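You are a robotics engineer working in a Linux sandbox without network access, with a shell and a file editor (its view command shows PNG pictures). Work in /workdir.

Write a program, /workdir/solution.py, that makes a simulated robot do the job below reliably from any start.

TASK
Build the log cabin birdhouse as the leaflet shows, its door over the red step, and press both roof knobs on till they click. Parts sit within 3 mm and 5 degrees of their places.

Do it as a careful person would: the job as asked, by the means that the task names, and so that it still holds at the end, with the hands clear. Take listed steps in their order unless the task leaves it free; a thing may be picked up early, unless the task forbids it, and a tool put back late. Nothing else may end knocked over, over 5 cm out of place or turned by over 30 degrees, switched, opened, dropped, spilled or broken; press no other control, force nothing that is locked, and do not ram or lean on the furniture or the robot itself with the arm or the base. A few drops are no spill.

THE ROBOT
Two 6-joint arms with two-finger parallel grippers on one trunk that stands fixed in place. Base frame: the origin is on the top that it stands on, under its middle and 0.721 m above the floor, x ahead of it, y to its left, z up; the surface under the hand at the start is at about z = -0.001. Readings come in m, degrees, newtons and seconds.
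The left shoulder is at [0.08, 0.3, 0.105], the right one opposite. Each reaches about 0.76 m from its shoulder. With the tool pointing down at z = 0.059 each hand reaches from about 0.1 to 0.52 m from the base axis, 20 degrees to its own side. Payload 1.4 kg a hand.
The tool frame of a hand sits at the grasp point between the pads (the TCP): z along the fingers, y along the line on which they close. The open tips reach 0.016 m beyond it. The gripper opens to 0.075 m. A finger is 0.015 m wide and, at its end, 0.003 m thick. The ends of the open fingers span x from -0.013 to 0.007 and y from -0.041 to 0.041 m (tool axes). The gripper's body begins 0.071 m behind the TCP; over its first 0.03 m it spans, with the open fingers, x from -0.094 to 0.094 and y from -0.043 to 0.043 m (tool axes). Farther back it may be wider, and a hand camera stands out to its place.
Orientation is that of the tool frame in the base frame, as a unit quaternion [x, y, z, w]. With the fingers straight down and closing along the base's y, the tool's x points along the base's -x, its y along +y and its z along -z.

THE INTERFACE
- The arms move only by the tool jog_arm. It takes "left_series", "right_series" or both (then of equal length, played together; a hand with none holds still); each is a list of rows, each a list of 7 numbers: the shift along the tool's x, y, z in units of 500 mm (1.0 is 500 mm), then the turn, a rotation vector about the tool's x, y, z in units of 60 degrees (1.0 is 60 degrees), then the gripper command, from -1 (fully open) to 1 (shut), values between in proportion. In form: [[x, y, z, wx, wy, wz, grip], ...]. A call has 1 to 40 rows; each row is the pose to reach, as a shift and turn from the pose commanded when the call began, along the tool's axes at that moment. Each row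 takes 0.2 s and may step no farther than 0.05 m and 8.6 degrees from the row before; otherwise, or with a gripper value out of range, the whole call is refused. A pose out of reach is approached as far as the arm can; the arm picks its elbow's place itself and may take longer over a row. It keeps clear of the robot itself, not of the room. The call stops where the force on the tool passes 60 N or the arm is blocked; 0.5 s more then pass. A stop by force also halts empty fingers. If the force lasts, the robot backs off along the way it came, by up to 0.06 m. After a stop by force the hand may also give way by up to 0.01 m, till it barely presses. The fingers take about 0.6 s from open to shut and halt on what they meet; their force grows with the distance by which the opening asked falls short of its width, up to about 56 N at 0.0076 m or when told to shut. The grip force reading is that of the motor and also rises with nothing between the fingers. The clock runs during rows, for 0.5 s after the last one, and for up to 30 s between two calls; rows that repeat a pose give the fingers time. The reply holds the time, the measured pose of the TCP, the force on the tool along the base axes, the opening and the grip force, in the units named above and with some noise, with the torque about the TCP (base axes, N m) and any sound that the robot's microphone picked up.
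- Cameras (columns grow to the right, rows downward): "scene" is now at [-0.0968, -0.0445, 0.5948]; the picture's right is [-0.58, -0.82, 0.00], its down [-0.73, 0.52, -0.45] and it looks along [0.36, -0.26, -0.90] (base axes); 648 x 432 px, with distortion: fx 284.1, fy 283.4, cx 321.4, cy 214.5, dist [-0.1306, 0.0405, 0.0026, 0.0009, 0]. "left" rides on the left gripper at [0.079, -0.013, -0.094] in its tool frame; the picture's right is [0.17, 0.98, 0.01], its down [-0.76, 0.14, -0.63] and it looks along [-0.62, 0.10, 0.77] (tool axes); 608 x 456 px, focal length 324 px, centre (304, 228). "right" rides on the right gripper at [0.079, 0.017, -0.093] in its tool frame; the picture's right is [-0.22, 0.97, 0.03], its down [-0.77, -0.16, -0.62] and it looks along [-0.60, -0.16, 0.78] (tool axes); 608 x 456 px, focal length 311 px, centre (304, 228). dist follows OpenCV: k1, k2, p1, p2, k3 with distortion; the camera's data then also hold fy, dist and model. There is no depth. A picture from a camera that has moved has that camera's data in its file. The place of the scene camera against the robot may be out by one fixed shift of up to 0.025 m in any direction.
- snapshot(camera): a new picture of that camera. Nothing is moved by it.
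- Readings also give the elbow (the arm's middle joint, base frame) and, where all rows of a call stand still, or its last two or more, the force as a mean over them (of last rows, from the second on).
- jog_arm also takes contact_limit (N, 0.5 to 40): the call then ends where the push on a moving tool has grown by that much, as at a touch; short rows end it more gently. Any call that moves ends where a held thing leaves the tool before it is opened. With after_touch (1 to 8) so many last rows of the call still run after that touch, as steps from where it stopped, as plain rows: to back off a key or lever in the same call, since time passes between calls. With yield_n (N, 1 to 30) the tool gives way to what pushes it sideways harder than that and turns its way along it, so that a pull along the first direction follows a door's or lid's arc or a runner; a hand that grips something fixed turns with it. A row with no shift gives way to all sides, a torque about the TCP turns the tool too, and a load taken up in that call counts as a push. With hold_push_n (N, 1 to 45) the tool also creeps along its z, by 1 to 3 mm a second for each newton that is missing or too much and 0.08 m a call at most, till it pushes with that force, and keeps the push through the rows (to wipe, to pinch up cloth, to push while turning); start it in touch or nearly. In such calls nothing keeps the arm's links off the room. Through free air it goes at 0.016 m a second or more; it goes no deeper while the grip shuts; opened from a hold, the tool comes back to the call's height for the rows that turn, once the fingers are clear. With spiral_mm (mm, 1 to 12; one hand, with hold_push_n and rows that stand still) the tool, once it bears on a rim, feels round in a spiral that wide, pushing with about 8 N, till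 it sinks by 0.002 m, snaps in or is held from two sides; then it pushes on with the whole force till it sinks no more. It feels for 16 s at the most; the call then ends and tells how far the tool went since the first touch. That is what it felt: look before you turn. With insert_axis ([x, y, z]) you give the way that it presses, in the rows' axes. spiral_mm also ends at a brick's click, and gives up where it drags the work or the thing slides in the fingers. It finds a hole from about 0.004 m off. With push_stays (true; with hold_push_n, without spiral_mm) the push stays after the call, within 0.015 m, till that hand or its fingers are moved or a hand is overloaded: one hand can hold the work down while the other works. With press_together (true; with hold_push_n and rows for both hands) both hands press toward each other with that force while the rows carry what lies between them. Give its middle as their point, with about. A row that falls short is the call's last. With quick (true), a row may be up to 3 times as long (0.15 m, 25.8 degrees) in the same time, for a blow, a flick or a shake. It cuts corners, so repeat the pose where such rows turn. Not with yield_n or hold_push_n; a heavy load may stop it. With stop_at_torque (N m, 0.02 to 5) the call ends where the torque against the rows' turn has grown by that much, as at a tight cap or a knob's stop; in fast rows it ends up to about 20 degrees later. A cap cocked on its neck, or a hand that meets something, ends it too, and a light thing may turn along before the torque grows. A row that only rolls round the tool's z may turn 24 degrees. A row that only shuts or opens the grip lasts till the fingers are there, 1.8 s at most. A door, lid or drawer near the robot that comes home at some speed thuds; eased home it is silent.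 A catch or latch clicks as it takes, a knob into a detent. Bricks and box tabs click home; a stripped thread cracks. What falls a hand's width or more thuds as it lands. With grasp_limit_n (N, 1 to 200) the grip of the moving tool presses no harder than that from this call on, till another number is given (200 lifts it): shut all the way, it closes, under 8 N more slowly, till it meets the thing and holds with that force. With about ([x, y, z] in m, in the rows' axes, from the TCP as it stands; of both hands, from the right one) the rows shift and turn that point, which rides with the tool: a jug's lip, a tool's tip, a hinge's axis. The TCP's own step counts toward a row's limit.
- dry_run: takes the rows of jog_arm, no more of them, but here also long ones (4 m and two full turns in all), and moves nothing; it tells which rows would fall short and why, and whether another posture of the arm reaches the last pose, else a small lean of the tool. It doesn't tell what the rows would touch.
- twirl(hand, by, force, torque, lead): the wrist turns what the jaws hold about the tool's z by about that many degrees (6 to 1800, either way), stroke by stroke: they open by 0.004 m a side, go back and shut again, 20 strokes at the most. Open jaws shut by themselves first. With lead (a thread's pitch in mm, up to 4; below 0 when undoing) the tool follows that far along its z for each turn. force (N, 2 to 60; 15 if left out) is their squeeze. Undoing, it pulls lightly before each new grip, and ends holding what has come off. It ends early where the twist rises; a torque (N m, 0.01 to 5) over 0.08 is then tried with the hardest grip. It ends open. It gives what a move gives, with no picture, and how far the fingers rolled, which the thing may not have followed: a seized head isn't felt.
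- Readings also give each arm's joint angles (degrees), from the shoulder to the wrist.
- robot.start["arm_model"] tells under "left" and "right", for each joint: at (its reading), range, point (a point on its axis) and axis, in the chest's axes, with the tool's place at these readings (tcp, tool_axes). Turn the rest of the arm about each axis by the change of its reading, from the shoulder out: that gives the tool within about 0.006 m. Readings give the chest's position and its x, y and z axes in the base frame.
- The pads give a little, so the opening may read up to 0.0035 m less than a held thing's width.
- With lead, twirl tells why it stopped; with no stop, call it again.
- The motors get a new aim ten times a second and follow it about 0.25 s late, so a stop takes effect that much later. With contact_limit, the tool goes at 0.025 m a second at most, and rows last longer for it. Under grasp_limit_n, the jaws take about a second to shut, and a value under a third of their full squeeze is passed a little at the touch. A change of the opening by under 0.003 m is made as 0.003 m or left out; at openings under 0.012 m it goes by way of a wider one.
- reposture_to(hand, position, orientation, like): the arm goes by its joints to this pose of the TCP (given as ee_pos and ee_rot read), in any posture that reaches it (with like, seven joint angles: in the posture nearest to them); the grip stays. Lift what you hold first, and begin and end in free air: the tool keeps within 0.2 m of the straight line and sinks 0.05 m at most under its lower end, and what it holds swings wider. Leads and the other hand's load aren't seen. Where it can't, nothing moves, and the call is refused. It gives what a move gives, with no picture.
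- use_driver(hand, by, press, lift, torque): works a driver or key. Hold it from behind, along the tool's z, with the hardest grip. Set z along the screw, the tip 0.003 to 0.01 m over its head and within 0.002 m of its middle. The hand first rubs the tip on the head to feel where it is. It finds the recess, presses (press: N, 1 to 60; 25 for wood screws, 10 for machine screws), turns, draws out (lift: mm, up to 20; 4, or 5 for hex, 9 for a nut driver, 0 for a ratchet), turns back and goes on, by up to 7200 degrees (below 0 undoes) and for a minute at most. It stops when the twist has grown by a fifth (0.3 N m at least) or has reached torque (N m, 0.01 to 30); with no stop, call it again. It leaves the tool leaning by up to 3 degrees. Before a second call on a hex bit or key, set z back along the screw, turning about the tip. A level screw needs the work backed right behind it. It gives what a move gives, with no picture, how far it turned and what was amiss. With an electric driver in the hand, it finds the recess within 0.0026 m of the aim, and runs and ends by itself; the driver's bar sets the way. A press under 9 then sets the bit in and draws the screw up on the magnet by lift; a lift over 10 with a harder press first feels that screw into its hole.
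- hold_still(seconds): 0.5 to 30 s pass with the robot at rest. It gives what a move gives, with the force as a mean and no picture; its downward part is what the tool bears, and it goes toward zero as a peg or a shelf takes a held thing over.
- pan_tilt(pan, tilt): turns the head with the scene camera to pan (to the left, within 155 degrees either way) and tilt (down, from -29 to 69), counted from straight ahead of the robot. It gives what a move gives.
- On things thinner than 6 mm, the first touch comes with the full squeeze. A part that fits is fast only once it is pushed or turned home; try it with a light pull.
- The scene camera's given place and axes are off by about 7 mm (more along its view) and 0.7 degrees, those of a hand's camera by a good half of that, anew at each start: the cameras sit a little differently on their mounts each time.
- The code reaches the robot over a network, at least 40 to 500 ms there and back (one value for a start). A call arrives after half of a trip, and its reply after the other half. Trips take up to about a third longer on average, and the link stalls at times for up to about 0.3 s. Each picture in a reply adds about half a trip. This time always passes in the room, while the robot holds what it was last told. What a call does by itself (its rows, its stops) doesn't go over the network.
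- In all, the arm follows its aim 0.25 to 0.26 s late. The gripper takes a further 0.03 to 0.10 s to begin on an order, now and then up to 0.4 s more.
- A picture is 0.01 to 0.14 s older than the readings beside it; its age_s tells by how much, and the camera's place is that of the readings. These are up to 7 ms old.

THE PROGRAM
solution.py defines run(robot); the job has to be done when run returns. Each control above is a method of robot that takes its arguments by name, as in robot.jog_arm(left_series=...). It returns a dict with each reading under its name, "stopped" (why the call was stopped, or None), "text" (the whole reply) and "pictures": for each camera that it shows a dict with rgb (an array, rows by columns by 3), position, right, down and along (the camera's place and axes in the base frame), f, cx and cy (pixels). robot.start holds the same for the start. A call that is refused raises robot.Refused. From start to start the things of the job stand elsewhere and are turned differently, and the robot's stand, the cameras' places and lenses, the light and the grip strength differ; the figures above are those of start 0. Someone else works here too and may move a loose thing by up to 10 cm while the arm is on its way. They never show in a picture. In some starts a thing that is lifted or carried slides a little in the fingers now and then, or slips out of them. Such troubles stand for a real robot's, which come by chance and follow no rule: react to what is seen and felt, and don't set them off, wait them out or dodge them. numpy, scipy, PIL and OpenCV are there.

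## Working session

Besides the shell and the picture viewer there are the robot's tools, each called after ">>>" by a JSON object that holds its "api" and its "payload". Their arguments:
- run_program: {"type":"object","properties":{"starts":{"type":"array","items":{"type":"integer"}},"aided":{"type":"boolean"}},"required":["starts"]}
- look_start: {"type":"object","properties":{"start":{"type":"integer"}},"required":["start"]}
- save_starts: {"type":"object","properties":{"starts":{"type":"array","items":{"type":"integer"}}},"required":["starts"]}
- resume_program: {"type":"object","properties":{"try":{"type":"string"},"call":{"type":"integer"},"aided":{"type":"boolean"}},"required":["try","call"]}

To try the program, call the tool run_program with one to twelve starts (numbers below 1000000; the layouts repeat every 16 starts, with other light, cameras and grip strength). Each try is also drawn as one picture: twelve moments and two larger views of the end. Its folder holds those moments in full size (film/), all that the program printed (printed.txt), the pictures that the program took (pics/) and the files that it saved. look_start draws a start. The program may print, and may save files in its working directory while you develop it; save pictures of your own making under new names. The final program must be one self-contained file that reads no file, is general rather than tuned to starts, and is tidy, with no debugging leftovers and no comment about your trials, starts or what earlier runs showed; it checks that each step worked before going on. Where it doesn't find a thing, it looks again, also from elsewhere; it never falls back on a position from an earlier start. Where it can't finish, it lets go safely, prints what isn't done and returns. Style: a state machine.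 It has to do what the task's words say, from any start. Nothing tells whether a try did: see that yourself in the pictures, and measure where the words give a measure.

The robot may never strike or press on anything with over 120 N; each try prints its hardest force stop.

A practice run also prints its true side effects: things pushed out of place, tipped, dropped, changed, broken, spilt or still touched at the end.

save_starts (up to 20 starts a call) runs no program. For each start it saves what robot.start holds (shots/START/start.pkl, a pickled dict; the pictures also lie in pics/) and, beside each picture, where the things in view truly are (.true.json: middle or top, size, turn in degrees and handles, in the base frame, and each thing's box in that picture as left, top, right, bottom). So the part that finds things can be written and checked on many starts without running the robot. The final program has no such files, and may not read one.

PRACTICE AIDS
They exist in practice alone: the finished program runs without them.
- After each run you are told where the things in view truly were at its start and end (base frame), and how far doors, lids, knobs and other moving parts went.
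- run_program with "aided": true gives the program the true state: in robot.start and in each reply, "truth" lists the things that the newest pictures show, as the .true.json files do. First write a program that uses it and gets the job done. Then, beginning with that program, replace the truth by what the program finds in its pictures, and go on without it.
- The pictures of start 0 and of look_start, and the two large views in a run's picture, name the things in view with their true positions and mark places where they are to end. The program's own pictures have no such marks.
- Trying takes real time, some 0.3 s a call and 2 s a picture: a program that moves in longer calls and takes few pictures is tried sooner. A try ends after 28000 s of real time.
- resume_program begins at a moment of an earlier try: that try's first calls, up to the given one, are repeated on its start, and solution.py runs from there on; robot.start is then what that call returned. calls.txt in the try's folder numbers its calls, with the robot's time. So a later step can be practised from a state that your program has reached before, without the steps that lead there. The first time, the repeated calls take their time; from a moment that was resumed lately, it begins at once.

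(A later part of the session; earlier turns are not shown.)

```bash
cd /workdir && wc -l m/*.py && cat m/i_task.py
```

```text
   138 m/a_math.py
   248 m/b_shapes.py
   217 m/c_vision.py
   204 m/d_map.py
    66 m/d_plan.py
   335 m/e_arm.py
    96 m/f_find.py
   214 m/g_bench.py
   141 m/h_plans.py
   519 m/i_task.py
    89 m/z_dev.py
  2267 total


# ---------------------------------------------------------------------------- state machine

SEATED = spread([0.6, 0.6, 0.25], [1.0, 0.2, 0.4])
GRIPPED = spread([1.2, 0.4, 1.2], [1.5, 1.0, 0.5])
MOST_SETBACKS, MOST_STEPS = 10, 70


class Builder:
    """Each state is a method that does one step, checks it and returns the next state."""

    def __init__(self, robot):
        self.robot, self.bench = robot, Bench(robot)
        self.slots, self.spots, self.plan, self.yaw = leaflet_steps(), [], None, 0
        self.working = set(self.bench.arms)
        self.steps = self.setbacks = self.setbacks_in_hand = 0

    def run(self):
        state = self.overlook
        state = dev_resume(self, state)  #dev
        while state:
            dbg('==', state.__name__, self.slot.name if self.slot else '', 't=%.0f' % max(a.reply['t'] for a in self.bench.arms), 'call', CALLS[0])  #dev
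            try:
                state = state()
            except (Setback, self.robot.Refused) as setback:
                print(f"{state.__name__}: {setback}")
                dbg('!! SETBACK', setback)  #dev
                self.setbacks += 1
                state = self.recover
            self.steps += 1
            if state and (self.setbacks > MOST_SETBACKS or self.steps > MOST_STEPS):
                state = self.finish
            state = dev_hook(self, state)  #dev

    # The house

    @property
    def slot(self):
        """The next empty slot."""
        return next((slot for slot in self.slots if slot.part is None), None)

    def target(self):
        """Where the next part belongs, given where the parts below it are."""
        slot = self.slot
        points = np.array([transform(support.part.local() @ inverse(support.nominal), point) if support else point
                           for support, point in zip(slot.supports, transform(slot.nominal, slot.kind.seats))])
        along = points[-1] - points[0]
        rotation = turn(Z, np.degrees(np.arctan2(along[1], along[0])))
        return self.bench.house.pose() @ shift(*points.mean(0)) @ rotation @ shift(*-slot.kind.seats.mean(0))

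    def measure_seat(self, view):
        """Measures the house and the parts that carry the next one."""
        fit = self.bench.measure_house(view)
        for support in filter(None, self.slot.supports):
            view.measure(support.part, PEG if self.slot.kind is KNOB else None)
        return fit

    # Getting about

    def use(self, arm):
        """Gets the other arm out of the way."""
        for other in self.working - {arm}:
            self.park(other)
        self.working = {arm}

    def park(self, arm):
        if not any(self.station(arm, azimuth, 0.25, 0.22) for azimuth in (-55, -80, -30)):
            raise Setback("an arm can't get out of the way")

    def station(self, arm, azimuth, radius, height):
        """Goes to a place over the table, given as seen from the arm's shoulder; False if it can't."""
        pose = shift(*SHOULDER[arm.side][:2], height) @ turn(Z, MIRROR[arm.side] * azimuth) @ shift(radius) @ TOOL_DOWN
        return arm.reach([arm.leaning(pose, margin=3)], self.bench.relief())

    def viewpoint(self, arm, point, aside=0, distance=0.25, azimuth=None):
        """Looks at a point from that azimuth, or from so far aside of the arm's own, as nearly as can be."""
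        self.use(arm)
        if azimuth is None:
            x, y, _ = -arm.outward(point)
            azimuth = np.degrees(np.arctan2(y, x)) + aside
        aim = transform(arm.camera.local(), np.array([0, -0.28, 0.96]))
        aims = [arm.camera.local()[:3, 3] + (aim - arm.camera.local()[:3, 3]) * (distance + more) for more in (0, 0.05)]
        poses = (arm.leaning(shift(*point) @ turn(Z, azimuth + off) @ turn(X, 180) @ shift(*-aim), point, margin=3)
                 for off in (0, 20, -20, 40, -40, 70, -70, 100, -100, 140, -140) for aim in aims)
        return self.bench.look(arm) if arm.reach(poses, self.bench.relief()) else None

    def standing_off(self, arm, pose, height, aside=(0, 0, 0)):
        """Looks from above a working pose, set back so that the camera sees all of the work."""
        poses = (arm.nearest(shift(*aside) @ shift(z=height + extra) @ pose @ shift(back))
                 for extra in (0, 0.015, 0.035, 0.06) for back in (0.02, 0))
        if not arm.reach(poses, self.bench.relief()):
            raise Setback("there is no clear way")
        return self.bench.look(arm)

    def examine(self, view, sure=0.5):
        if view:
            self.bench.register(view)
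            self.bench.discover(view, sure)

    def sweep(self, arm, azimuths, radius, kinds):
        """Looks over the table from these stations, and closer wherever a missing thing may be."""
        bench = self.bench
        for azimuth in azimuths:
            if bench.missing(kinds):
                self.use(arm)
                if arm.opening > 0.01:
                    arm.set_fingers(0.002)
                if self.station(arm, azimuth, radius, 0.19) or self.station(arm, azimuth, radius, 0.24):
                    self.examine(bench.look(arm))

    def follow_hints(self, kinds, most=8):
        for _ in range(most):
            point = self.bench.next_hint(kinds)
            if point is None:
                return
            dbg('   hint', point * 1000)  #dev
            left = point[1] > 0 and norm(point[:2] - SHOULDER["right"][:2]) > 0.5 - 0.2 * (point[0] < 0.12)
            arm = self.bench.left if left else self.bench.right
            if left:
                self.calibrate_left()
            if arm.opening > 0.01:
                arm.set_fingers(0.002)
            self.examine(self.viewpoint(arm, point), 0.44)

    def calibrate_left(self):
        """Before its first work, the left arm learns its errors from what the right one has found."""
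        arm = self.bench.left
        if not arm.calibrated:
            self.use(arm)
            for azimuth in (50, 75, 25):
                if self.station(arm, azimuth, 0.25, 0.19):
                    self.examine(self.bench.look(arm))
            arm.calibrated = True

    # States that look round

    def overlook(self):
        """The scene camera's first look, with the right arm to one side and then to the other."""
        bench = self.bench
        for arm in bench.arms:
            fingers = Body(bench.belief, arm, np.eye(4), spread(0.2, 0.1))
            view = View(self.robot.start["pictures"][arm.side], arm.camera, [])
            view.measure(fingers, hand_shape(arm.opening, FINGER), [], spread(0.4, 0.8), 0.012)
            arm.set_fingers(0.002)
        self.use(bench.right)
        for azimuth, pan, tilt in ((50, -72, 69), (-70, -12, 66)):
            self.station(bench.right, azimuth, 0.25, 0.19)
            view = bench.overview(pan, tilt)
            if azimuth > 0:
                bench.find_leaflet(view)
            self.examine(view)
        return self.calibrate

    def calibrate(self):
        """Looks at the floor from three sides, which tells the right arm's errors."""
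        bench, seen = self.bench, 0
        for aside, distance in ((0, 0.27), (70, 0.24), (-70, 0.24), (35, 0.27), (-35, 0.27)):
            if bench.house is None:
                self.follow_hints([FLOOR], 3)
                self.sweep(bench.right, (-25, 0, 25, -50, 50), 0.18, [FLOOR])
            if bench.house is None:
                raise Setback("the floor can't be found")
            view = self.viewpoint(bench.right, bench.house.position(), aside, distance)
            if view and bench.measure_house(view):
                seen += 1
            elif view:
                bench.forget(bench.house)
                bench.discover(view)
            if seen == 3:
                return self.survey
        raise Setback("the floor can't be measured")

    def survey(self):
        bench = self.bench
        self.sweep(bench.right, (-22, -48, -74, -100), 0.23, [ROOF, LONG_LOG])
        self.follow_hints([ROOF, LONG_LOG])
        self.sweep(bench.right, (5, 32, 58), 0.23, PARTS)
        self.follow_hints(PARTS)
        return self.choose

    def search(self):
        """Looks everywhere for a tall part that the arms might run into, or for the part that is needed next."""
        bench, kinds = self.bench, self.bench.missing(TALL) or [self.slot.kind]
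        self.follow_hints(kinds)
        for azimuth, pan, tilt in ((-70, -12, 66), (50, -72, 69)):
            if bench.missing(kinds) and kinds[0] not in LOGS:
                self.use(bench.right)
                self.station(bench.right, azimuth, 0.25, 0.24)
                self.examine(bench.overview(pan, tilt))
                self.follow_hints(kinds)
        for radius in (0.2, 0.3):
            self.sweep(bench.right, range(70, -120, -24), radius, kinds)
            self.follow_hints(kinds)
            if bench.missing(kinds):
                self.calibrate_left()
                self.sweep(bench.left, range(95, -10, -24), radius, kinds)
                self.follow_hints(kinds)
        if bench.missing(kinds):
            raise Setback(f"a {kinds[0].name} can't be found")
        return self.choose

    def find_house(self):
        """Looks from farther off for a house that isn't where it was."""
        bench = self.bench
        for aside in (0, 60, -60):
            bench.house.loosen(spread([30, 30, 0], [0, 0, 7]))
            view = self.viewpoint(bench.right, bench.house.position(), aside, 0.3)
            if view and bench.measure_house(view):
                return self.carry if bench.right.held else self.choose
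        raise Setback("the house can't be found")

    def find_door(self):
        """Looks at the gables' faces till it is plain which one has the door."""
        for side, gable in itertools.product((90, -90), self.bench.loose(GABLE)):
            if self.door_gable() is None:
                point = gable.position() + [0, 0, 0.03]
                x, y, _ = -self.bench.right.outward(point)
                azimuths = sorted((heading(gable.pose()) + side, heading(gable.pose()) - side),
                                  key=lambda azimuth: -side * (x * np.cos(np.radians(azimuth)) + y * np.sin(np.radians(azimuth))))
                self.examine(self.viewpoint(self.bench.right, point, distance=0.22, azimuth=azimuths[0]))
        if self.door_gable() is None:
            raise Setback("the door can't be made out")
        return self.choose

    def door_gable(self):
        gables = self.bench.loose(GABLE)
        marks = [np.median(gable.door_marks) if gable.door_marks else 0.5 for gable in gables]
        return gables[np.argmax(marks)] if max(marks, default=0) > 0.6 and np.ptp(marks + [0.5]) > 0.15 else None

    # States that build

    def choose(self):
        bench, slot = self.bench, self.slot
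        if bench.right.clicks < sum(part.kind is KNOB for part in bench.mounted):
            return self.press
        if slot is None:
            return self.inspect
        parts = bench.loose(slot.kind)
        if not parts or bench.missing(TALL):
            return self.search
        if slot.door:
            if self.door_gable() is None:
                return self.find_door
            parts = [self.door_gable()]
        self.plan = plan = best_plan(bench, parts, self.target(), self.spots)
        if plan is None:
            raise Setback(f"no {slot.kind.name} can be reached")
        dbg('   plan', plan.arm.side, name_of(plan.part), round(plan.cost, 2), plan.yaw, plan.grasp[:3, 3] * 1000, round(180 - lean(plan.grasp)), plan.spot is not None and plan.spot[:3, 3] * 1000)  #dev
        if plan.arm is bench.left and not plan.arm.calibrated:
            self.calibrate_left()
            return self.choose
        return self.approach

    def approach(self):
        """Goes over the part and makes sure of it and of its neighbours."""
        bench, arm, part = self.bench, self.plan.arm, self.plan.part
        self.use(arm)
        arm.set_fingers(part.kind.width + CLEARANCE)
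        view = self.standing_off(arm, self.plan.pick_pose(), part.kind.standoff)
        if not bench.confirm(view, part):
            self.follow_hints([part.kind], 1)
            return self.choose
        bench.register(view, part)
        return self.grasp

    def grasp(self):
        arm, part = self.plan.arm, self.plan.part
        kind, goal = part.kind, self.plan.pick_pose()
        above = kind.height - kind.rest - kind.tips + 0.003 if kind is not GABLE else 0.026
        relief = self.bench.relief(part)
        if not (arm.fits(goal, relief, arm.opening - 0.003, 0) and arm.permits(arm.line(goal))
                and arm.reach([arm.nearest(shift(z=above + 0.009) @ goal)], relief, 0.012)):
            raise Setback(f"there is no room to take the {kind.name} that way")
        arm.move(shift(z=above) @ goal)
        arm.settle(shift(z=above) @ goal, 0.0015)
        arm.move(goal, 0.008)
        arm.settle(goal, 0.0007 if kind is KNOB else 0.001, tries=3)
        dbg('   at pick', to_twist(inverse(goal) @ arm.pose()) * U)  #dev
        lying, tool = part.pose() @ turn(Z, self.plan.yaw), arm.pose()
        arm.set_fingers(0)
        dbg('   width', arm.opening)  #dev
        if not arm.grips(kind):
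            raise Setback(f"the fingers missed the {kind.name}")
        slack = to_twist(self.plan.grasp @ inverse(tool) @ lying) * [1, 0, 1, 0, 1, 0]
        part.attach(arm, inverse(self.plan.grasp) @ from_twist(slack), GRIPPED)
        arm.held, self.setbacks_in_hand = part, 0
        self.spots.append(lying @ shift(z=-kind.rest))
        arm.rise(0.03)
        return self.carry

    def place(self):
        """Where the part in hand is to go."""
        return (self.target() if self.plan.spot is None else self.plan.spot) @ turn(Z, self.yaw)

    def tool_over(self, height):
        part = self.plan.part
        return tool_over(self.plan.arm, part.kind, self.place(), inverse(part.local()), height)

    def measure_held(self, view):
        part = self.plan.part
        part.loosen(spread([1.5, 0, 1.5], [0, 1.5, 0]))
        if not view.measure(part):
            part.loosen(spread([6, 0.3, 4], [3, 9, 1]))
            if not view.measure(part):
                raise Setback(f"the {part.kind.name} has shifted in the hand")

    def carry(self):
        bench, arm, part = self.bench, self.plan.arm, self.plan.part
        self.yaw = 0
        ways = ways_down(arm, part.kind, self.place(), inverse(part.local()), bench.relief(), 1)
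        if not ways:
            raise Setback(f"the {part.kind.name} can't be set down as it is held")
        self.yaw = min(ways)[1]
        to_house = self.plan.spot is None
        inward = (bench.house.position() - self.place()[:3, 3]) * [1, 1, 0] * to_house * (part.kind is not KNOB)
        view = self.standing_off(arm, self.tool_over(0), max(0.04, part.kind.travel + 0.03), inward * 0.6)
        self.measure_held(view)
        if not to_house:
            bench.register(view)
            return self.set_down
        if not self.measure_seat(view) and part.kind is not ROOF:
            return self.find_house
        return self.seat

    def set_down(self):
        """Lays the part on a free spot."""
        arm, part = self.plan.arm, self.plan.part
        arm.move(self.tool_over(0.012))
        arm.settle(self.tool_over(0.012), 0.001, tries=3)
        arm.move(self.tool_over(-0.002), 0.004, free=False)
        part.attach(WORLD, self.place(), spread([2, 2, 1], [0.5, 0.5, 1.5]))
        part.failures = []
        arm.let_go()
        arm.rise(part.kind.standoff)
        self.bench.register(self.bench.look(arm))
        return self.choose

    def misfit(self):
        """Where the seats of the part in hand are against their places, in the slot's axes."""
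        seats = self.slot.kind.seats
        return transform(inverse(self.place()) @ self.plan.part.pose(), seats) - seats

    def line_up(self):
        """Brings the part to just over its seat, by the hand camera."""
        arm, part = self.plan.arm, self.plan.part
        travel = part.kind.travel
        arm.move(self.tool_over(travel + 0.007))
        view = self.bench.look(arm)
        dbg('   before look', self.misfit().ravel() * 1000)  #dev
        self.measure_held(view)
        self.measure_seat(view)
        dbg('   after look', self.misfit().ravel() * 1000)  #dev
        hover = self.tool_over(travel + 0.003)
        arm.move(hover)
        arm.settle(hover, 0.0004, transform(part.local(), part.kind.seats))
        dbg('   hover', self.misfit().ravel() * 1000, arm.force)  #dev

    def seen_height(self):
        """How far over its seat the camera shows the part in hand to be."""
        arm, part = self.plan.arm, self.plan.part
        arm.belief.loosen(arm.drift, spread(1.5, 0.5))
        part.loosen(spread([0.3, 0.1, 0.5], [0.5, 0.7, 0.2]))
        self.bench.jostle()
        view = self.bench.look(arm)
        view.measure(part)
        self.measure_seat(view)
        dbg('   SEEN', self.misfit().ravel() * 1000)  #dev
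        return self.misfit()[:, 2].max()

    def seat(self):
        arm, part = self.plan.arm, self.plan.part
        travel = part.kind.travel
        arm.move(arm.leaning(self.tool_over(travel + 0.016)))
        for leeway in (0.0025, 0.003, 0.0035):
            self.line_up()
            for height in ramp(travel, -0.003, 0.0095):
                arm.move(self.tool_over(height), 0.003, free=False)
                dbg('   pressed', round(height * 1000), self.misfit().ravel() * 1000, arm.force)  #dev
                if self.misfit()[:, 2].mean() > height + 0.005:
                    break
            if self.seen_height() < leeway + part.kind.snap:
                return self.release
            arm.move(arm.leaning(self.tool_over(travel + 0.012)))
            arm.belief.reset(arm.drift, arm.DRIFT_SIGMAS)
        raise Setback(f"the {part.kind.name} doesn't go in")

    def release(self):
        """Draws the wall plumb by the seated part, lets go and checks that it has stayed."""
        bench, arm, part, slot = self.bench, self.plan.arm, self.plan.part, self.slot
        plumb = flattened(bench.house.pose() @ slot.nominal @ turn(Z, self.yaw))
        tool = shift(z=0.0007) @ plumb @ inverse(flattened(part.pose())) @ arm.pose()
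        seats = transform(part.local(), part.kind.seats)
        dbg('   plumb', (transform(tool, seats) - transform(arm.pose(), seats)).ravel() * 1000)  #dev
        arm.move(tool, free=False)
        arm.settle(tool, 0.0006, seats, 3)
        arm.let_go()
        arm.belief.reset(arm.drift, arm.DRIFT_SIGMAS)
        bench.jostle()
        part.attach(bench.house, slot.nominal, spread([1.5, 1.5, 2], [3, 1.5, 1]))
        arm.rise(part.kind.standoff - 0.01, tool)
        inward = (bench.house.position() - part.position()) * [1, 1, 0]
        view = self.standing_off(arm, tool, part.kind.standoff, inward * 0.6 * (part.kind is not KNOB))
        self.measure_seat(view)
        if not view.measure(part):
            raise Setback(f"the {part.kind.name} isn't in its place")
        error = transform(inverse(self.target()) @ part.pose(), slot.kind.seats) - slot.kind.seats
        dbg('   PLACED', error.ravel() * 1000, 'vs nominal', to_twist(inverse(slot.nominal) @ part.local()) * U)  #dev
        if np.abs(error).max() > 0.0033 + part.kind.snap:
            raise Setback(f"the {part.kind.name} isn't seated")
        part.attach(bench.house, flattened(inverse(bench.house.pose()) @ self.target()) @ shift(z=slot.nominal[2, 3]), SEATED)
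        view.measure(part)
        if part.kind is ROOF:
            for support in slot.supports:
                support.part.loosen(spread(0.3, [0.7, 0, 0]))
        slot.part, self.setbacks, self.steps = part, 0, 0
        dbg('   WALL', [((s.part.local() - s.nominal)[:2, 3] * 1000).round(1).tolist() for s in self.slots if s.part][-3:])  #dev
        dev_truth(self)  #dev
        return self.choose

    def press(self):
        """Pushes a knob home with the tips of the shut fingers, harder step by step, till it clicks."""
        bench, arm = self.bench, self.bench.right
        knobs = [slot.part for slot in self.slots if slot.part and slot.kind is KNOB]
        knob = knobs[(-1 - self.setbacks // 2) % len(knobs)]
        self.use(arm)
        arm.set_fingers(0)
        view = self.standing_off(arm, pressing_pose(arm, knob), 0.02)
        knob.loosen(spread(0.6, 0))
        bench.measure_house(view)
        if not view.measure(knob):
            raise Setback("a knob isn't on its peg")
        pose = pressing_pose(arm, knob)
        arm.move(shift(z=0.008) @ pose)
        arm.move(shift(z=0.004) @ pose)
        arm.settle(shift(z=0.004) @ pose, 0.0006, FINGERTIP[None])
        arm.move(shift(z=-0.001) @ pose, 0.003, free=False)
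        touch, clicks = arm.pose(), arm.clicks
        dbg('   touch', (transform(touch, FINGERTIP) - transform(pose, FINGERTIP)) * 1000, arm.force, 'lean', 180 - lean(pose), 'lead', arm.lead)  #dev
        for force in (6, 14, 22, 28, 33, 38, 43, 47, 51):
            arm.push(touch, FINGERTIP, force)
            dbg('   pushed', force, (transform(arm.pose(), FINGERTIP) - transform(touch, FINGERTIP)) * 1000, arm.force, 'q', arm.q)  #dev
            if arm.clicks > clicks:
                break
        self.bench.look(arm)  #dev
        for less in ramp(force, 0, 14):
            arm.push(touch, FINGERTIP, less)
            dbg('   eased', round(less), (transform(arm.pose(), FINGERTIP) - transform(touch, FINGERTIP)) * 1000, arm.force)  #dev
        arm.rise(0.02, touch)
        bench.jostle()
        if arm.clicks <= clicks:
            raise Setback("a knob didn't click")
        self.setbacks = self.steps = 0
        return self.choose

    def inspect(self):
        """Measures the finished house from several sides."""
        bench = self.bench
        for aside in (0, 65, -65):
            view = self.viewpoint(bench.right, bench.house.position() + [0, 0, 0.07], aside, 0.27)
            if view and bench.measure_house(view):
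                for part in bench.mounted:
                    if view.share(part) > 0.2:
                        view.measure(part)
            dbg('   WALL', [((s.part.local() - s.nominal)[:3, 3] * 1000).round(1).tolist() for s in self.slots if s.part][-7:])  #dev
            dev_truth(self)  #dev
        return self.finish

    # States for when things go wrong, and the last one

    def recover(self):
        """Backs the hand off and finds out where the part has got to."""
        bench = self.bench
        for arm in self.working:
            if arm.held and not arm.grips(arm.held.kind):
                bench.forget(arm.held)
                arm.held = None
            if arm.held is None and arm.grip == 1 and arm.opening > 0.003:
                arm.set_fingers(arm.opening + 0.01)
            arm.rise(0.03)
        if self.plan is None or self.plan.part not in bench.things:
            return self.choose if bench.house else self.calibrate
        arm, part = self.plan.arm, self.plan.part
        if arm.held:
            self.setbacks_in_hand += 1
            return self.carry if self.setbacks_in_hand < 2 else self.put_back
        if part.parent is WORLD:
            part.failures.append((arm.side, self.plan.pick_pose()))
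        elif not any(slot.part is part for slot in self.slots):
            part.attach(WORLD, part.pose(), spread(3, 4))
        return self.choose

    def put_back(self):
        """Finds a free spot for the part in hand, so that it can be taken anew."""
        arm, part, relief = self.plan.arm, self.plan.part, self.bench.relief()
        for grasp in (inverse(part.local()), self.plan.grasp):
            for place in free_places(part.kind, self.spots[::-1], relief):
                if ways_down(arm, part.kind, place, grasp, relief):
                    part.attach(arm, inverse(grasp), GRIPPED)
                    self.plan.spot = place
                    return self.carry
        raise Setback(f"there is nowhere to put the {part.kind.name}")

    def finish(self):
        """Lays down what is still in hand, gets the hands clear and tells what isn't done."""
        for arm in self.working:
            try:
                if arm.held:
                    arm.lay_down(self.bench.relief())
                self.park(arm)
            except (Setback, self.robot.Refused) as setback:
                print(f"finish: {setback}")
        left = [slot.name for slot in self.slots if slot.part is None]
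        left += ["pressing the knobs home"] * (self.bench.right.clicks < KNOB.count)
        print("Not done: " + ", ".join(left) if left else "The birdhouse is built and both knobs have clicked.")


def run(robot):
    Builder(robot).run()
```

```bash
cd /workdir && cat m/a_math.py m/b_shapes.py m/d_plan.py
```

```text
"""Builds the log cabin birdhouse.

The parts are found by fitting their edges to the pictures.  One Kalman filter holds the poses
of all parts together with the errors of the arms and cameras, so every look also calibrates
the robot.  A state machine (class Builder) fetches, seats and checks one part after another.

Poses are 4 x 4 matrices in metres; the world frame is the base frame with z = 0 on the table.
Angles are in degrees, except in twists (x, y, z and a rotation vector in radians).
"""
import itertools

import cv2
import numpy as np
from scipy.spatial import ConvexHull
from scipy.spatial.transform import Rotation

MM = 0.001
X, Y, Z = 0, 1, 2


# ------------------------------------------------------------------------------------ poses

def frame(rotation=np.eye(3), position=(0, 0, 0)):
    pose = np.eye(4)
    pose[:3, :3], pose[:3, 3] = rotation, position
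    return pose


def shift(x=0.0, y=0.0, z=0.0):
    return frame(position=(x, y, z))


def turn(axis, degrees):
    pose = np.eye(4)
    i, j, angle = (axis + 1) % 3, (axis + 2) % 3, np.radians(degrees)
    pose[i, i] = pose[j, j] = np.cos(angle)
    pose[j, i] = np.sin(angle)
    pose[i, j] = -pose[j, i]
    return pose


def inverse(pose):
    return frame(pose[:3, :3].T, -pose[:3, 3] @ pose[:3, :3])


def transform(pose, points):
    return points @ pose[:3, :3].T + pose[:3, 3]


def from_twist(twist):
    return frame(cv2.Rodrigues(np.array(twist[3:], float))[0], twist[:3])


def to_twist(pose):
    return np.r_[pose[:3, 3], Rotation.from_matrix(pose[:3, :3]).as_rotvec()]


def adjoint(pose):
    """The matrix that turns a twist in the frame of a pose into one in its parent's frame."""
    rotation = pose[:3, :3]
    return np.block([[rotation, np.cross(pose[:3, 3], rotation.T).T], [np.zeros((3, 3)), rotation]])


def spread(millimetres, degrees):
    """Six standard deviations of a twist; each argument is one number or three."""
    return np.r_[np.ones(3) * millimetres * MM, np.ones(3) * np.radians(degrees)]


def heading(pose):
    return np.degrees(np.arctan2(pose[1, 0], pose[0, 0]))


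def flattened(pose):
    """The level pose on the table that has the place and heading of a pose."""
    return shift(*pose[:2, 3]) @ turn(Z, heading(pose))


def lean(pose):
    """Angle between the z axis of a pose and that of its parent frame."""
    return np.degrees(np.arccos(np.clip(pose[2, 2], -1, 1)))


def norm(vectors):
    return np.linalg.norm(vectors, axis=-1)


# ------------------------------------------------------------------------------- kinematics

JOINT_LOW = np.array([-148, -88, 2, -88, 2, -118.0])
JOINT_HIGH = np.array([173, 118, 175, 88, 178, 118.0])
SHOULDER = {"left": np.array([0.06, 0.3, 0.105]), "right": np.array([0.06, -0.3, 0.105])}
MIRROR = {"left": -1, "right": 1}
WRIST_TO_TCP = np.array([0.044, 0, 0.1663])
TOOL_DOWN = turn(Y, 180)


def link_frames(side, q):
    """Frames at the shoulder, the elbow, the two wrist joints and the TCP."""
    m = MIRROR[side]
    shoulder = shift(*SHOULDER[side]) @ turn(Z, m * q[0]) @ shift(0.02) @ turn(Y, q[1])
    elbow = shoulder @ shift(z=0.264) @ turn(Y, q[2])
    wrist = elbow @ shift(-0.06, 0, 0.245) @ turn(Y, q[3])
    hand = wrist @ shift(z=0.074) @ turn(X, m * (q[4] - 90)) @ turn(Z, m * q[5])
    return shoulder, elbow, wrist, hand, hand @ shift(*WRIST_TO_TCP)


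def forward(side, q):
    return link_frames(side, q)[-1]


def solve_joints(side, pose):
    """Elbow-up joint angles for a tool pose, or None if it is too far away."""
    m = MIRROR[side]
    hand = transform(pose, -WRIST_TO_TCP) - SHOULDER[side]
    azimuth = np.degrees(np.arctan2(hand[1], hand[0]))
    r = (turn(Z, -azimuth) @ pose)[:3, :3]
    pitch = np.arctan2(r[0, 2], r[2, 2]) % (2 * np.pi)
    sideways, roll = np.degrees([np.arcsin(np.clip(-r[1, 2], -1, 1)), np.arctan2(r[1, 0], r[1, 1])])
    out = np.hypot(hand[0], hand[1]) - 0.02 - 0.074 * np.sin(pitch)
    up = hand[2] - 0.074 * np.cos(pitch)
    upper, fore = 0.264, np.hypot(0.245, 0.06)
    cosine = (out ** 2 + up ** 2 - upper ** 2 - fore ** 2) / (2 * upper * fore)
    if abs(cosine) > 1:
        return None
    bend = np.arccos(cosine)
    shoulder = np.arctan2(out, up) - np.arctan2(fore * np.sin(bend), upper + fore * cosine)
    elbow = bend + np.arctan2(0.06, 0.245)
    return np.array([m * azimuth, *np.degrees([shoulder, elbow, pitch - shoulder - elbow]),
                     90 + m * sideways, m * roll])


def gravity_torques(side, q):
    """Rough torques (N m) of the arm's own weight about its three pitch joints."""
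    shoulder, elbow, wrist, hand, tool = (f[:3, 3] for f in link_frames(side, q))
    outward = turn(Z, MIRROR[side] * q[0])[:3, 0]
    masses = [(1.5, (shoulder + elbow) / 2), (1.0, (elbow + wrist) / 2), (1.2, (wrist + hand + tool) / 3)]
    return np.array([sum(9.81 * mass * (centre - pivot) @ outward for mass, centre in masses[i:])
                     for i, pivot in enumerate((shoulder, elbow, wrist))])


# ----------------------------------------------------------------------------------- shapes

RING = 24


def circle(radius, count=RING):
    angles = (np.arange(count) + 0.5) * 2 * np.pi / count
    return radius * np.c_[np.cos(angles), np.sin(angles)]


def placed(section, axis, level):
    """The corners of a flat figure, set at that level along an axis."""
    return np.insert(np.array(section, float), axis, level, axis=1)


def closed(corners):
    return np.vstack([corners, corners[:1]])


class Shape:
    """Edges and convex solids of a rigid thing: given in millimetres, kept in metres."""

    def __init__(self):
        self.points, self.directions = np.zeros((0, 3)), np.zeros((0, 3))
        self.rings, self.ring_axes = np.zeros((0, RING, 3)), np.zeros((0, 3))
        self.hulls, self.planes = [], []
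        self.clouds = {}

    def edge(self, corners, step=3.0):
        corners = np.array(corners, float)
        legs = np.diff(corners, axis=0)
        ends = np.cumsum(norm(legs))
        count = max(1, round(ends[-1] / step))
        way = (np.arange(count) + 0.5) * ends[-1] / count
        leg = np.searchsorted(ends, way)
        along = legs[leg] / norm(legs[leg])[:, None]
        self.points = np.vstack([self.points, (corners[leg + 1] - along * (ends[leg] - way)[:, None]) * MM])
        self.directions = np.vstack([self.directions, along])

    def solid(self, corners):
        hull = ConvexHull(np.array(corners, float) * MM)
        planes = hull.equations[np.unique(hull.equations.round(5), axis=0, return_index=True)[1]]
        self.hulls.append(hull)
        self.planes.append(planes + [0, 0, 0, 0.25 * MM])

    def block(self, low, high):
        self.solid(list(itertools.product(*zip(low, high))))

    def prism(self, section, axis, low, high, step=3.0):
        """A solid with sharp edges."""
        faces = placed(section, axis, low), placed(section, axis, high)
        self.solid(np.vstack(faces))
        for pair in zip(*faces):
            self.edge(pair, step)
        for face in faces:
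            for pair in zip(face, closed(face)[1:]):
                self.edge(pair, step)

    def rod(self, section, axis, low, high, step=3.5):
        """A round solid, whose outline depends on the point of view."""
        self.solid(np.vstack([placed(section, axis, low), placed(section, axis, high)]))
        count = max(1, round((high - low) / step))
        levels = low + (np.arange(count) + 0.5) * (high - low) / count
        self.rings = np.vstack([self.rings, [placed(section, axis, level) * MM for level in levels]])
        self.ring_axes = np.vstack([self.ring_axes, np.tile(np.eye(3)[axis], (count, 1))])

    def include(self, other, pose):
        self.points = np.vstack([self.points, transform(pose, other.points)])
        self.directions = np.vstack([self.directions, other.directions @ pose[:3, :3].T])
        self.rings = np.vstack([self.rings, transform(pose, other.rings)])
        self.ring_axes = np.vstack([self.ring_axes, other.ring_axes @ pose[:3, :3].T])
        for hull in other.hulls:
            self.solid(transform(pose, hull.points) / MM)

    def edges(self, eye):
        """Points and directions of the edges and outlines as seen from the eye."""
        rays, axes = self.rings - eye, self.ring_axes[:, None]
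        rays -= axes * (rays * axes).sum(2, keepdims=True)
        middle = rays.mean(1, keepdims=True)
        angles = np.arctan2((rays * np.cross(axes, middle)).sum(2), (rays * middle).sum(2))
        rows = np.arange(len(rays))
        outlines = [self.rings[rows, angles.argmin(1)], self.rings[rows, angles.argmax(1)]]
        return np.vstack([self.points, *outlines]), np.vstack([self.directions, self.ring_axes, self.ring_axes])

    def hides(self, points, eye):
        hidden = np.zeros(len(points), bool)
        for planes in self.planes:
            at_point, at_eye = points @ planes[:, :3].T + planes[:, 3], planes[:, :3] @ eye + planes[:, 3]
            open_ = np.flatnonzero(~((at_point > 0) & (at_eye > 0)).any(1) & ~hidden)
            at_point = at_point[open_]
            crossing = at_point / (at_point - at_eye + 1e-12)
            hidden[open_] = np.where(at_point > 0, crossing, 0).max(1) < np.where(at_eye > 0, crossing, 1).min(1)
        return hidden

    def cloud(self, spacing):
        """Points all over the surface, about so far apart."""
        if spacing not in self.clouds:
            points = []
            for hull in self.hulls:
                for a, b, c in hull.points[hull.simplices]:
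                    n, m = (int(norm(v) / spacing * 1.5) + 2 for v in (b - a, c - a))
                    u, v = np.meshgrid(np.linspace(0, 1, n), np.linspace(0, 1, m))
                    inside = u + v <= 1 + 1e-9
                    points += [a + np.outer(u[inside], b - a) + np.outer(v[inside], c - a),
                               np.linspace(b, c, max(n, m))]
            points = np.vstack(points)
            self.clouds[spacing] = points[np.unique((points / spacing).round(), axis=0, return_index=True)[1]]
        return self.clouds[spacing]


def log_shape(half, notch, bottom=-10.0, r=10.7, side=9.85, top=9.7, flat=4.9, gap=10.5):
    """Origin in the middle, x along the log; the notches face up and down."""
    shape = Shape()
    full = np.clip(circle(r), [-side, max(bottom, -top)], [side, top])
    thin = np.clip(full, [-side, -flat], [side, flat])
    width = np.sqrt(r ** 2 - flat ** 2)
    cuts = [-half, -notch - gap, -notch + gap, notch - gap, notch + gap, half]
    for i in range(5):
        shape.rod(thin if i % 2 else full, X, cuts[i], cuts[i + 1])
    for x in (-half, half):
        shape.edge(closed(placed(full, X, x)), 2)
    for up in (1, -1) if bottom < -flat else (1,):
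        arch = np.vstack([(width, flat), full[full[:, 1] > flat], (-width, flat)]) * [1, up]
        for x in cuts[1:5]:
            shape.edge(placed(arch, X, x), 2)
            shape.edge(placed(arch[[0, -1]], X, x), 2)
        for start, y in itertools.product((1, 3), (-width, width)):
            shape.edge([(cuts[start], y, up * flat), (cuts[start + 1], y, up * flat)], 3.5)
    return shape


def floor_shape(px=94.6, py=79.6, pz=15.2, sx=39.6, sy=111.5, sz=10.8, lx=58, lz=15.5, half=71.8, notch=45, z0=2.8, **log):
    """Origin on the table under the plate's middle; the red step lies toward -y."""
    shape = Shape()
    shape.prism([(-px, -py), (px, -py), (px, py), (-px, py)], Z, z0, pz, 4.5)
    shape.prism([(-sx, -sy), (sx, -sy), (sx, -py), (-sx, -py)], Z, z0, sz, 4.5)
    for x in (-lx, lx):
        shape.include(log_shape(half, notch, pz - lz, **log), shift(x * MM, 0, lz * MM) @ turn(Z, 90))
    return shape


def gable_shape(hx=84.9, t=9.9, h0=13.7, ax=9, h1=63, pr=3.1, ph=96, tip=1.8, cone=3, nd=4.9):
    """Origin in the middle of the underside, x along the gable."""
    shape = Shape()
    wall = [(hx, h0), (ax, h1), (-ax, h1), (-hx, h0)]
    feet = [(-hx, -68.5), (-47.5, 47.5), (68.5, hx)]
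    shape.solid(np.vstack([placed(wall + [(-hx, nd), (hx, nd)], Y, y) for y in (-t, t)]))
    for left, right in feet:
        shape.block((left, -t, 0), (right, t, nd + 1))
    underside = [corner for a, b in feet for corner in ((a, nd), (a, 0), (b, 0), (b, nd))][1:-1]
    faces = [placed(wall + underside, Y, y) for y in (-t, t)]
    for pair in zip(*faces):
        shape.edge(pair, 2.5)
    for face in faces:
        for pair in zip(face, closed(face)[1:]):
            shape.edge(pair, 3.5)
    shape.rod(circle(pr), Z, h1, ph - cone, 2)
    shape.rod(circle((pr + tip) / 2), Z, ph - cone, ph, 3)
    return shape


def door_shape(dr=14, dz=31, t=9.9):
    """The rim of the door on both faces of a gable."""
    shape = Shape()
    for y in (-t, t):
        shape.edge(closed(placed(circle(dr) + [0, dz], Y, y)), 3)
    return shape


def roof_shape(bl=74, bw=9.1, bh=22, hx=45, hr=4.15, pl=74.5, iz=14.9, uz=21.2, ey=99, ez=72.6, fy=97.4, fz=79):
    """Origin in the middle of the ridge's top, x along the ridge."""
    shape = Shape()
    shape.prism([(-bw, -bh), (bw, -bh), (bw, 0), (-bw, 0)], X, -bl, bl, 2.5)
    for side in (-1, 1):
        shape.prism([(side * bw, -iz), (side * ey, -ez), (side * fy, -fz), (side * bw, -uz)], X, -pl, pl, 6)
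        shape.edge(closed(placed(circle(hr) + [side * hx, 0], Z, 0)), 1.2)
    return shape


def knob_shape(r=9.1, h=20, r2=4.1, h2=13):
    """Origin in the middle of the underside, where the hole is."""
    shape = Shape()
    shape.rod(circle(r), Z, 0, h2, 1.5)
    shape.solid(np.vstack([placed(circle(r), Z, h2), placed(circle(r2), Z, h)]))
    for radius, z in ((r, 0), (r, h2), (r2, h)):
        shape.edge(closed(placed(circle(radius), Z, z)), 2)
    return shape


FINGER_SECTIONS = [(15.8, -5.2, 5.1, 2.5), (9.6, -12, 7.1, 2.5), (-13.4, -28.4, 7, 6.5), (-43.4, -47.8, 10.3, 15.7)]


def finger_shape(sections=FINGER_SECTIONS):
    """One finger in the tool's axes, with its pad on y = 0; sections are z, x from, x to, thickness."""
    shape = Shape()
    rims = [np.array([(back, 0, z), (front, 0, z), (front, thick, z), (back, 0.6 * thick, z)])
            for z, back, front, thick in sections]
    shape.edge(rims[0][:3], 2)
    for near, far in zip(rims, rims[1:]):
        shape.solid(np.vstack([near, far]))
        for pair in zip(near[:3], far[:3]):
            shape.edge(pair, 2)
    shape.solid([(x, y, z) for z, back in ((-43, -48), (-60, -90), (-71, -90))
                 for x in (back, 10) for y in (0, 17 if z > -50 else 26)])
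    return shape


def hand_shape(opening, finger):
    """Both fingers at that opening (m) and the gripper's body."""
    shape = Shape()
    for side in (-1, 1):
        shape.include(finger, shift(y=side * opening / 2) @ np.diag([1, side, 1, 1]))
    shape.block((-90, -45, -85), (6, 45, -66))
    shape.block((-78, -34, -200), (-10, 34, -85))
    return shape


def peg_shape():
    """The end of a gable's peg that stands out of the ridge, in the gable's frame."""
    shape = Shape()
    shape.rod(circle(3.1), Z, 85, 93, 0.8)
    shape.rod(circle(2.5), Z, 93, 96, 1.5)
    shape.edge(closed(placed(circle(1.8), Z, 96)), 1.5)
    return shape


def leaflet_shape():
    """Origin under the middle of the lower edge, which runs along y; the sheet leans toward -x."""
    shape = Shape()
    corners = np.array([(0, 210, 2), (0, -210, 2), (-150, -210, 267), (-150, 210, 267)])
    shape.solid(np.vstack([corners, corners - [3, 0, 1]]))
    shape.edge(closed(corners), 8)
    return shape


def camera_shape(place):
    """A hand camera at its place (m) and its bracket, in the tool's axes."""
    shape = Shape()
    shape.block(place / MM - 17, place / MM + 17)
    shape.block((-10, -20, -125), (65, 20, -95))
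    return shape


FINGER = finger_shape()
WIDE_FINGER = finger_shape([(z + 2 * (z > 10), back - 2, front + 2, thick + 3)
                            for z, back, front, thick in FINGER_SECTIONS])


# --------------------------------------------------------------------------- the parts' list

class Kind:
    """A sort of thing; lengths are given in mm.

    paint, painted: its sort of colour and points that show it; period: turn after which it looks
    the same; rest: height of its origin when it lies on a flat top; width: where it is gripped;
    tips: level of the fingertips on it; offsets: where along it; standoff: height from which the
    hand looks at it; travel: way down from first touch to its seat; snap: the last of that way,
    which takes force; seats: points that locate it.
    """

    def __init__(self, name, count, shape, paint, painted, period=180, rest=0,
                 width=0, tips=0, offsets=(0,), standoff=45, travel=5, snap=0, seats=((0, 0, 0),)):
        self.name, self.count, self.shape, self.paint, self.period = name, count, shape, paint, period
        self.painted, self.offsets, self.seats = (np.array(values) * MM for values in (painted, offsets, seats))
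        self.rest, self.width, self.tips = np.array([rest, width, tips]) * MM
        self.standoff, self.travel, self.snap = np.array([standoff, travel, snap]) * MM
        self.plain = paint in ("wood", "ruddy") or not period
        self.height = self.rest + shape.points[:, 2].max()


def log_kind(name, half, notch):
    return Kind(name, 6, log_shape(half, notch), "wood", [(x, 0, 6) for x in np.linspace(6 - half, half - 6, 10)],
                rest=9.7, width=19.7, tips=-6.5, offsets=notch * np.array([0, 0.2, 0.4, 0.6, -0.25, -0.5]),
                seats=[(-notch, 0, 0), (notch, 0, 0)])


FLOOR = Kind("floor", 1, floor_shape(), "red", [(x, -103, 11) for x in (-28, -10, 10, 28)], 360)
LONG_LOG, SHORT_LOG = LOGS = log_kind("long log", 84.8, 58), log_kind("short log", 71.8, 45)
GABLE = Kind("gable", 2, gable_shape(), "ruddy", [(x, 0, 67 - 0.65 * abs(x)) for x in (-75, -55, -35, -18, 18, 35, 55, 75)],
             width=20, tips=40, offsets=(12, 22), standoff=75, seats=[(-58, 0, 0), (58, 0, 0)])
ROOF = Kind("roof", 1, roof_shape(), "blue", [(x, y, -9 - 0.64 * abs(y)) for x in (-58, 58) for y in (-80, -45, 45, 80)],
            rest=79, width=18.2, tips=-12.5, offsets=(28, 14), travel=33, seats=[(-45, 0, 11), (45, 0, 11)])
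KNOB = Kind("knob", 2, knob_shape(), "white", [(0, 0, 11), (0, 0, 15), (3, 0, 14), (-3, 0, 14), (0, 3, 14), (0, -3, 14)], 0,
            width=18.2, tips=3.5, travel=11, snap=1.5, seats=[(0, 0, 11)])
LEAFLET = Kind("leaflet", 1, leaflet_shape(), "white",
               [(-5, y, 10) for y in range(-195, 200, 65)] + [(-x, y, 1.65 * x) for x in (45, 90) for y in (-203, 203)], 360)
PARTS = (FLOOR, ROOF, GABLE, *LOGS, KNOB)
TALL = (ROOF, GABLE)
PEG, DOOR = peg_shape(), door_shape()


class Slot:
    """A place in the house: its pose in the floor's frame and the slots that carry it."""

    def __init__(self, name, kind, x, y, z, yaw, supports, door=False):
        self.name, self.kind, self.supports, self.door = name, kind, supports, door
        self.nominal = shift(x * MM, y * MM, z * MM) @ turn(Z, yaw)
        self.part = None


def leaflet_steps():
    """The slots in the leaflet's order; the step lies toward -y."""
    slots, below = [], [None, None]
    for course in range(3):
        z = 25.5 + 20 * course
        longs = [Slot(f"long log {2 * course + i + 1}", LONG_LOG, 0, y, z, 0, below) for i, y in enumerate((-45, 45))]
        below = [Slot(f"short log {2 * course + i + 1}", SHORT_LOG, x, 0, z + 10, 90, longs) for i, x in enumerate((-58, 58))]
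        slots += longs + below
    gables = [Slot("door gable", GABLE, 0, -45, 75.5, 0, below, door=True), Slot("plain gable", GABLE, 0, 45, 75.5, 0, below)]
    roof = Slot("roof", ROOF, 0, 0, 160.5, 90, gables)
    knobs = [Slot(f"knob {i + 1}", KNOB, 0, y, 160.5, 0, [gables[i]]) for i, y in enumerate((-45, 45))]
    return slots + gables + [roof] + knobs
```

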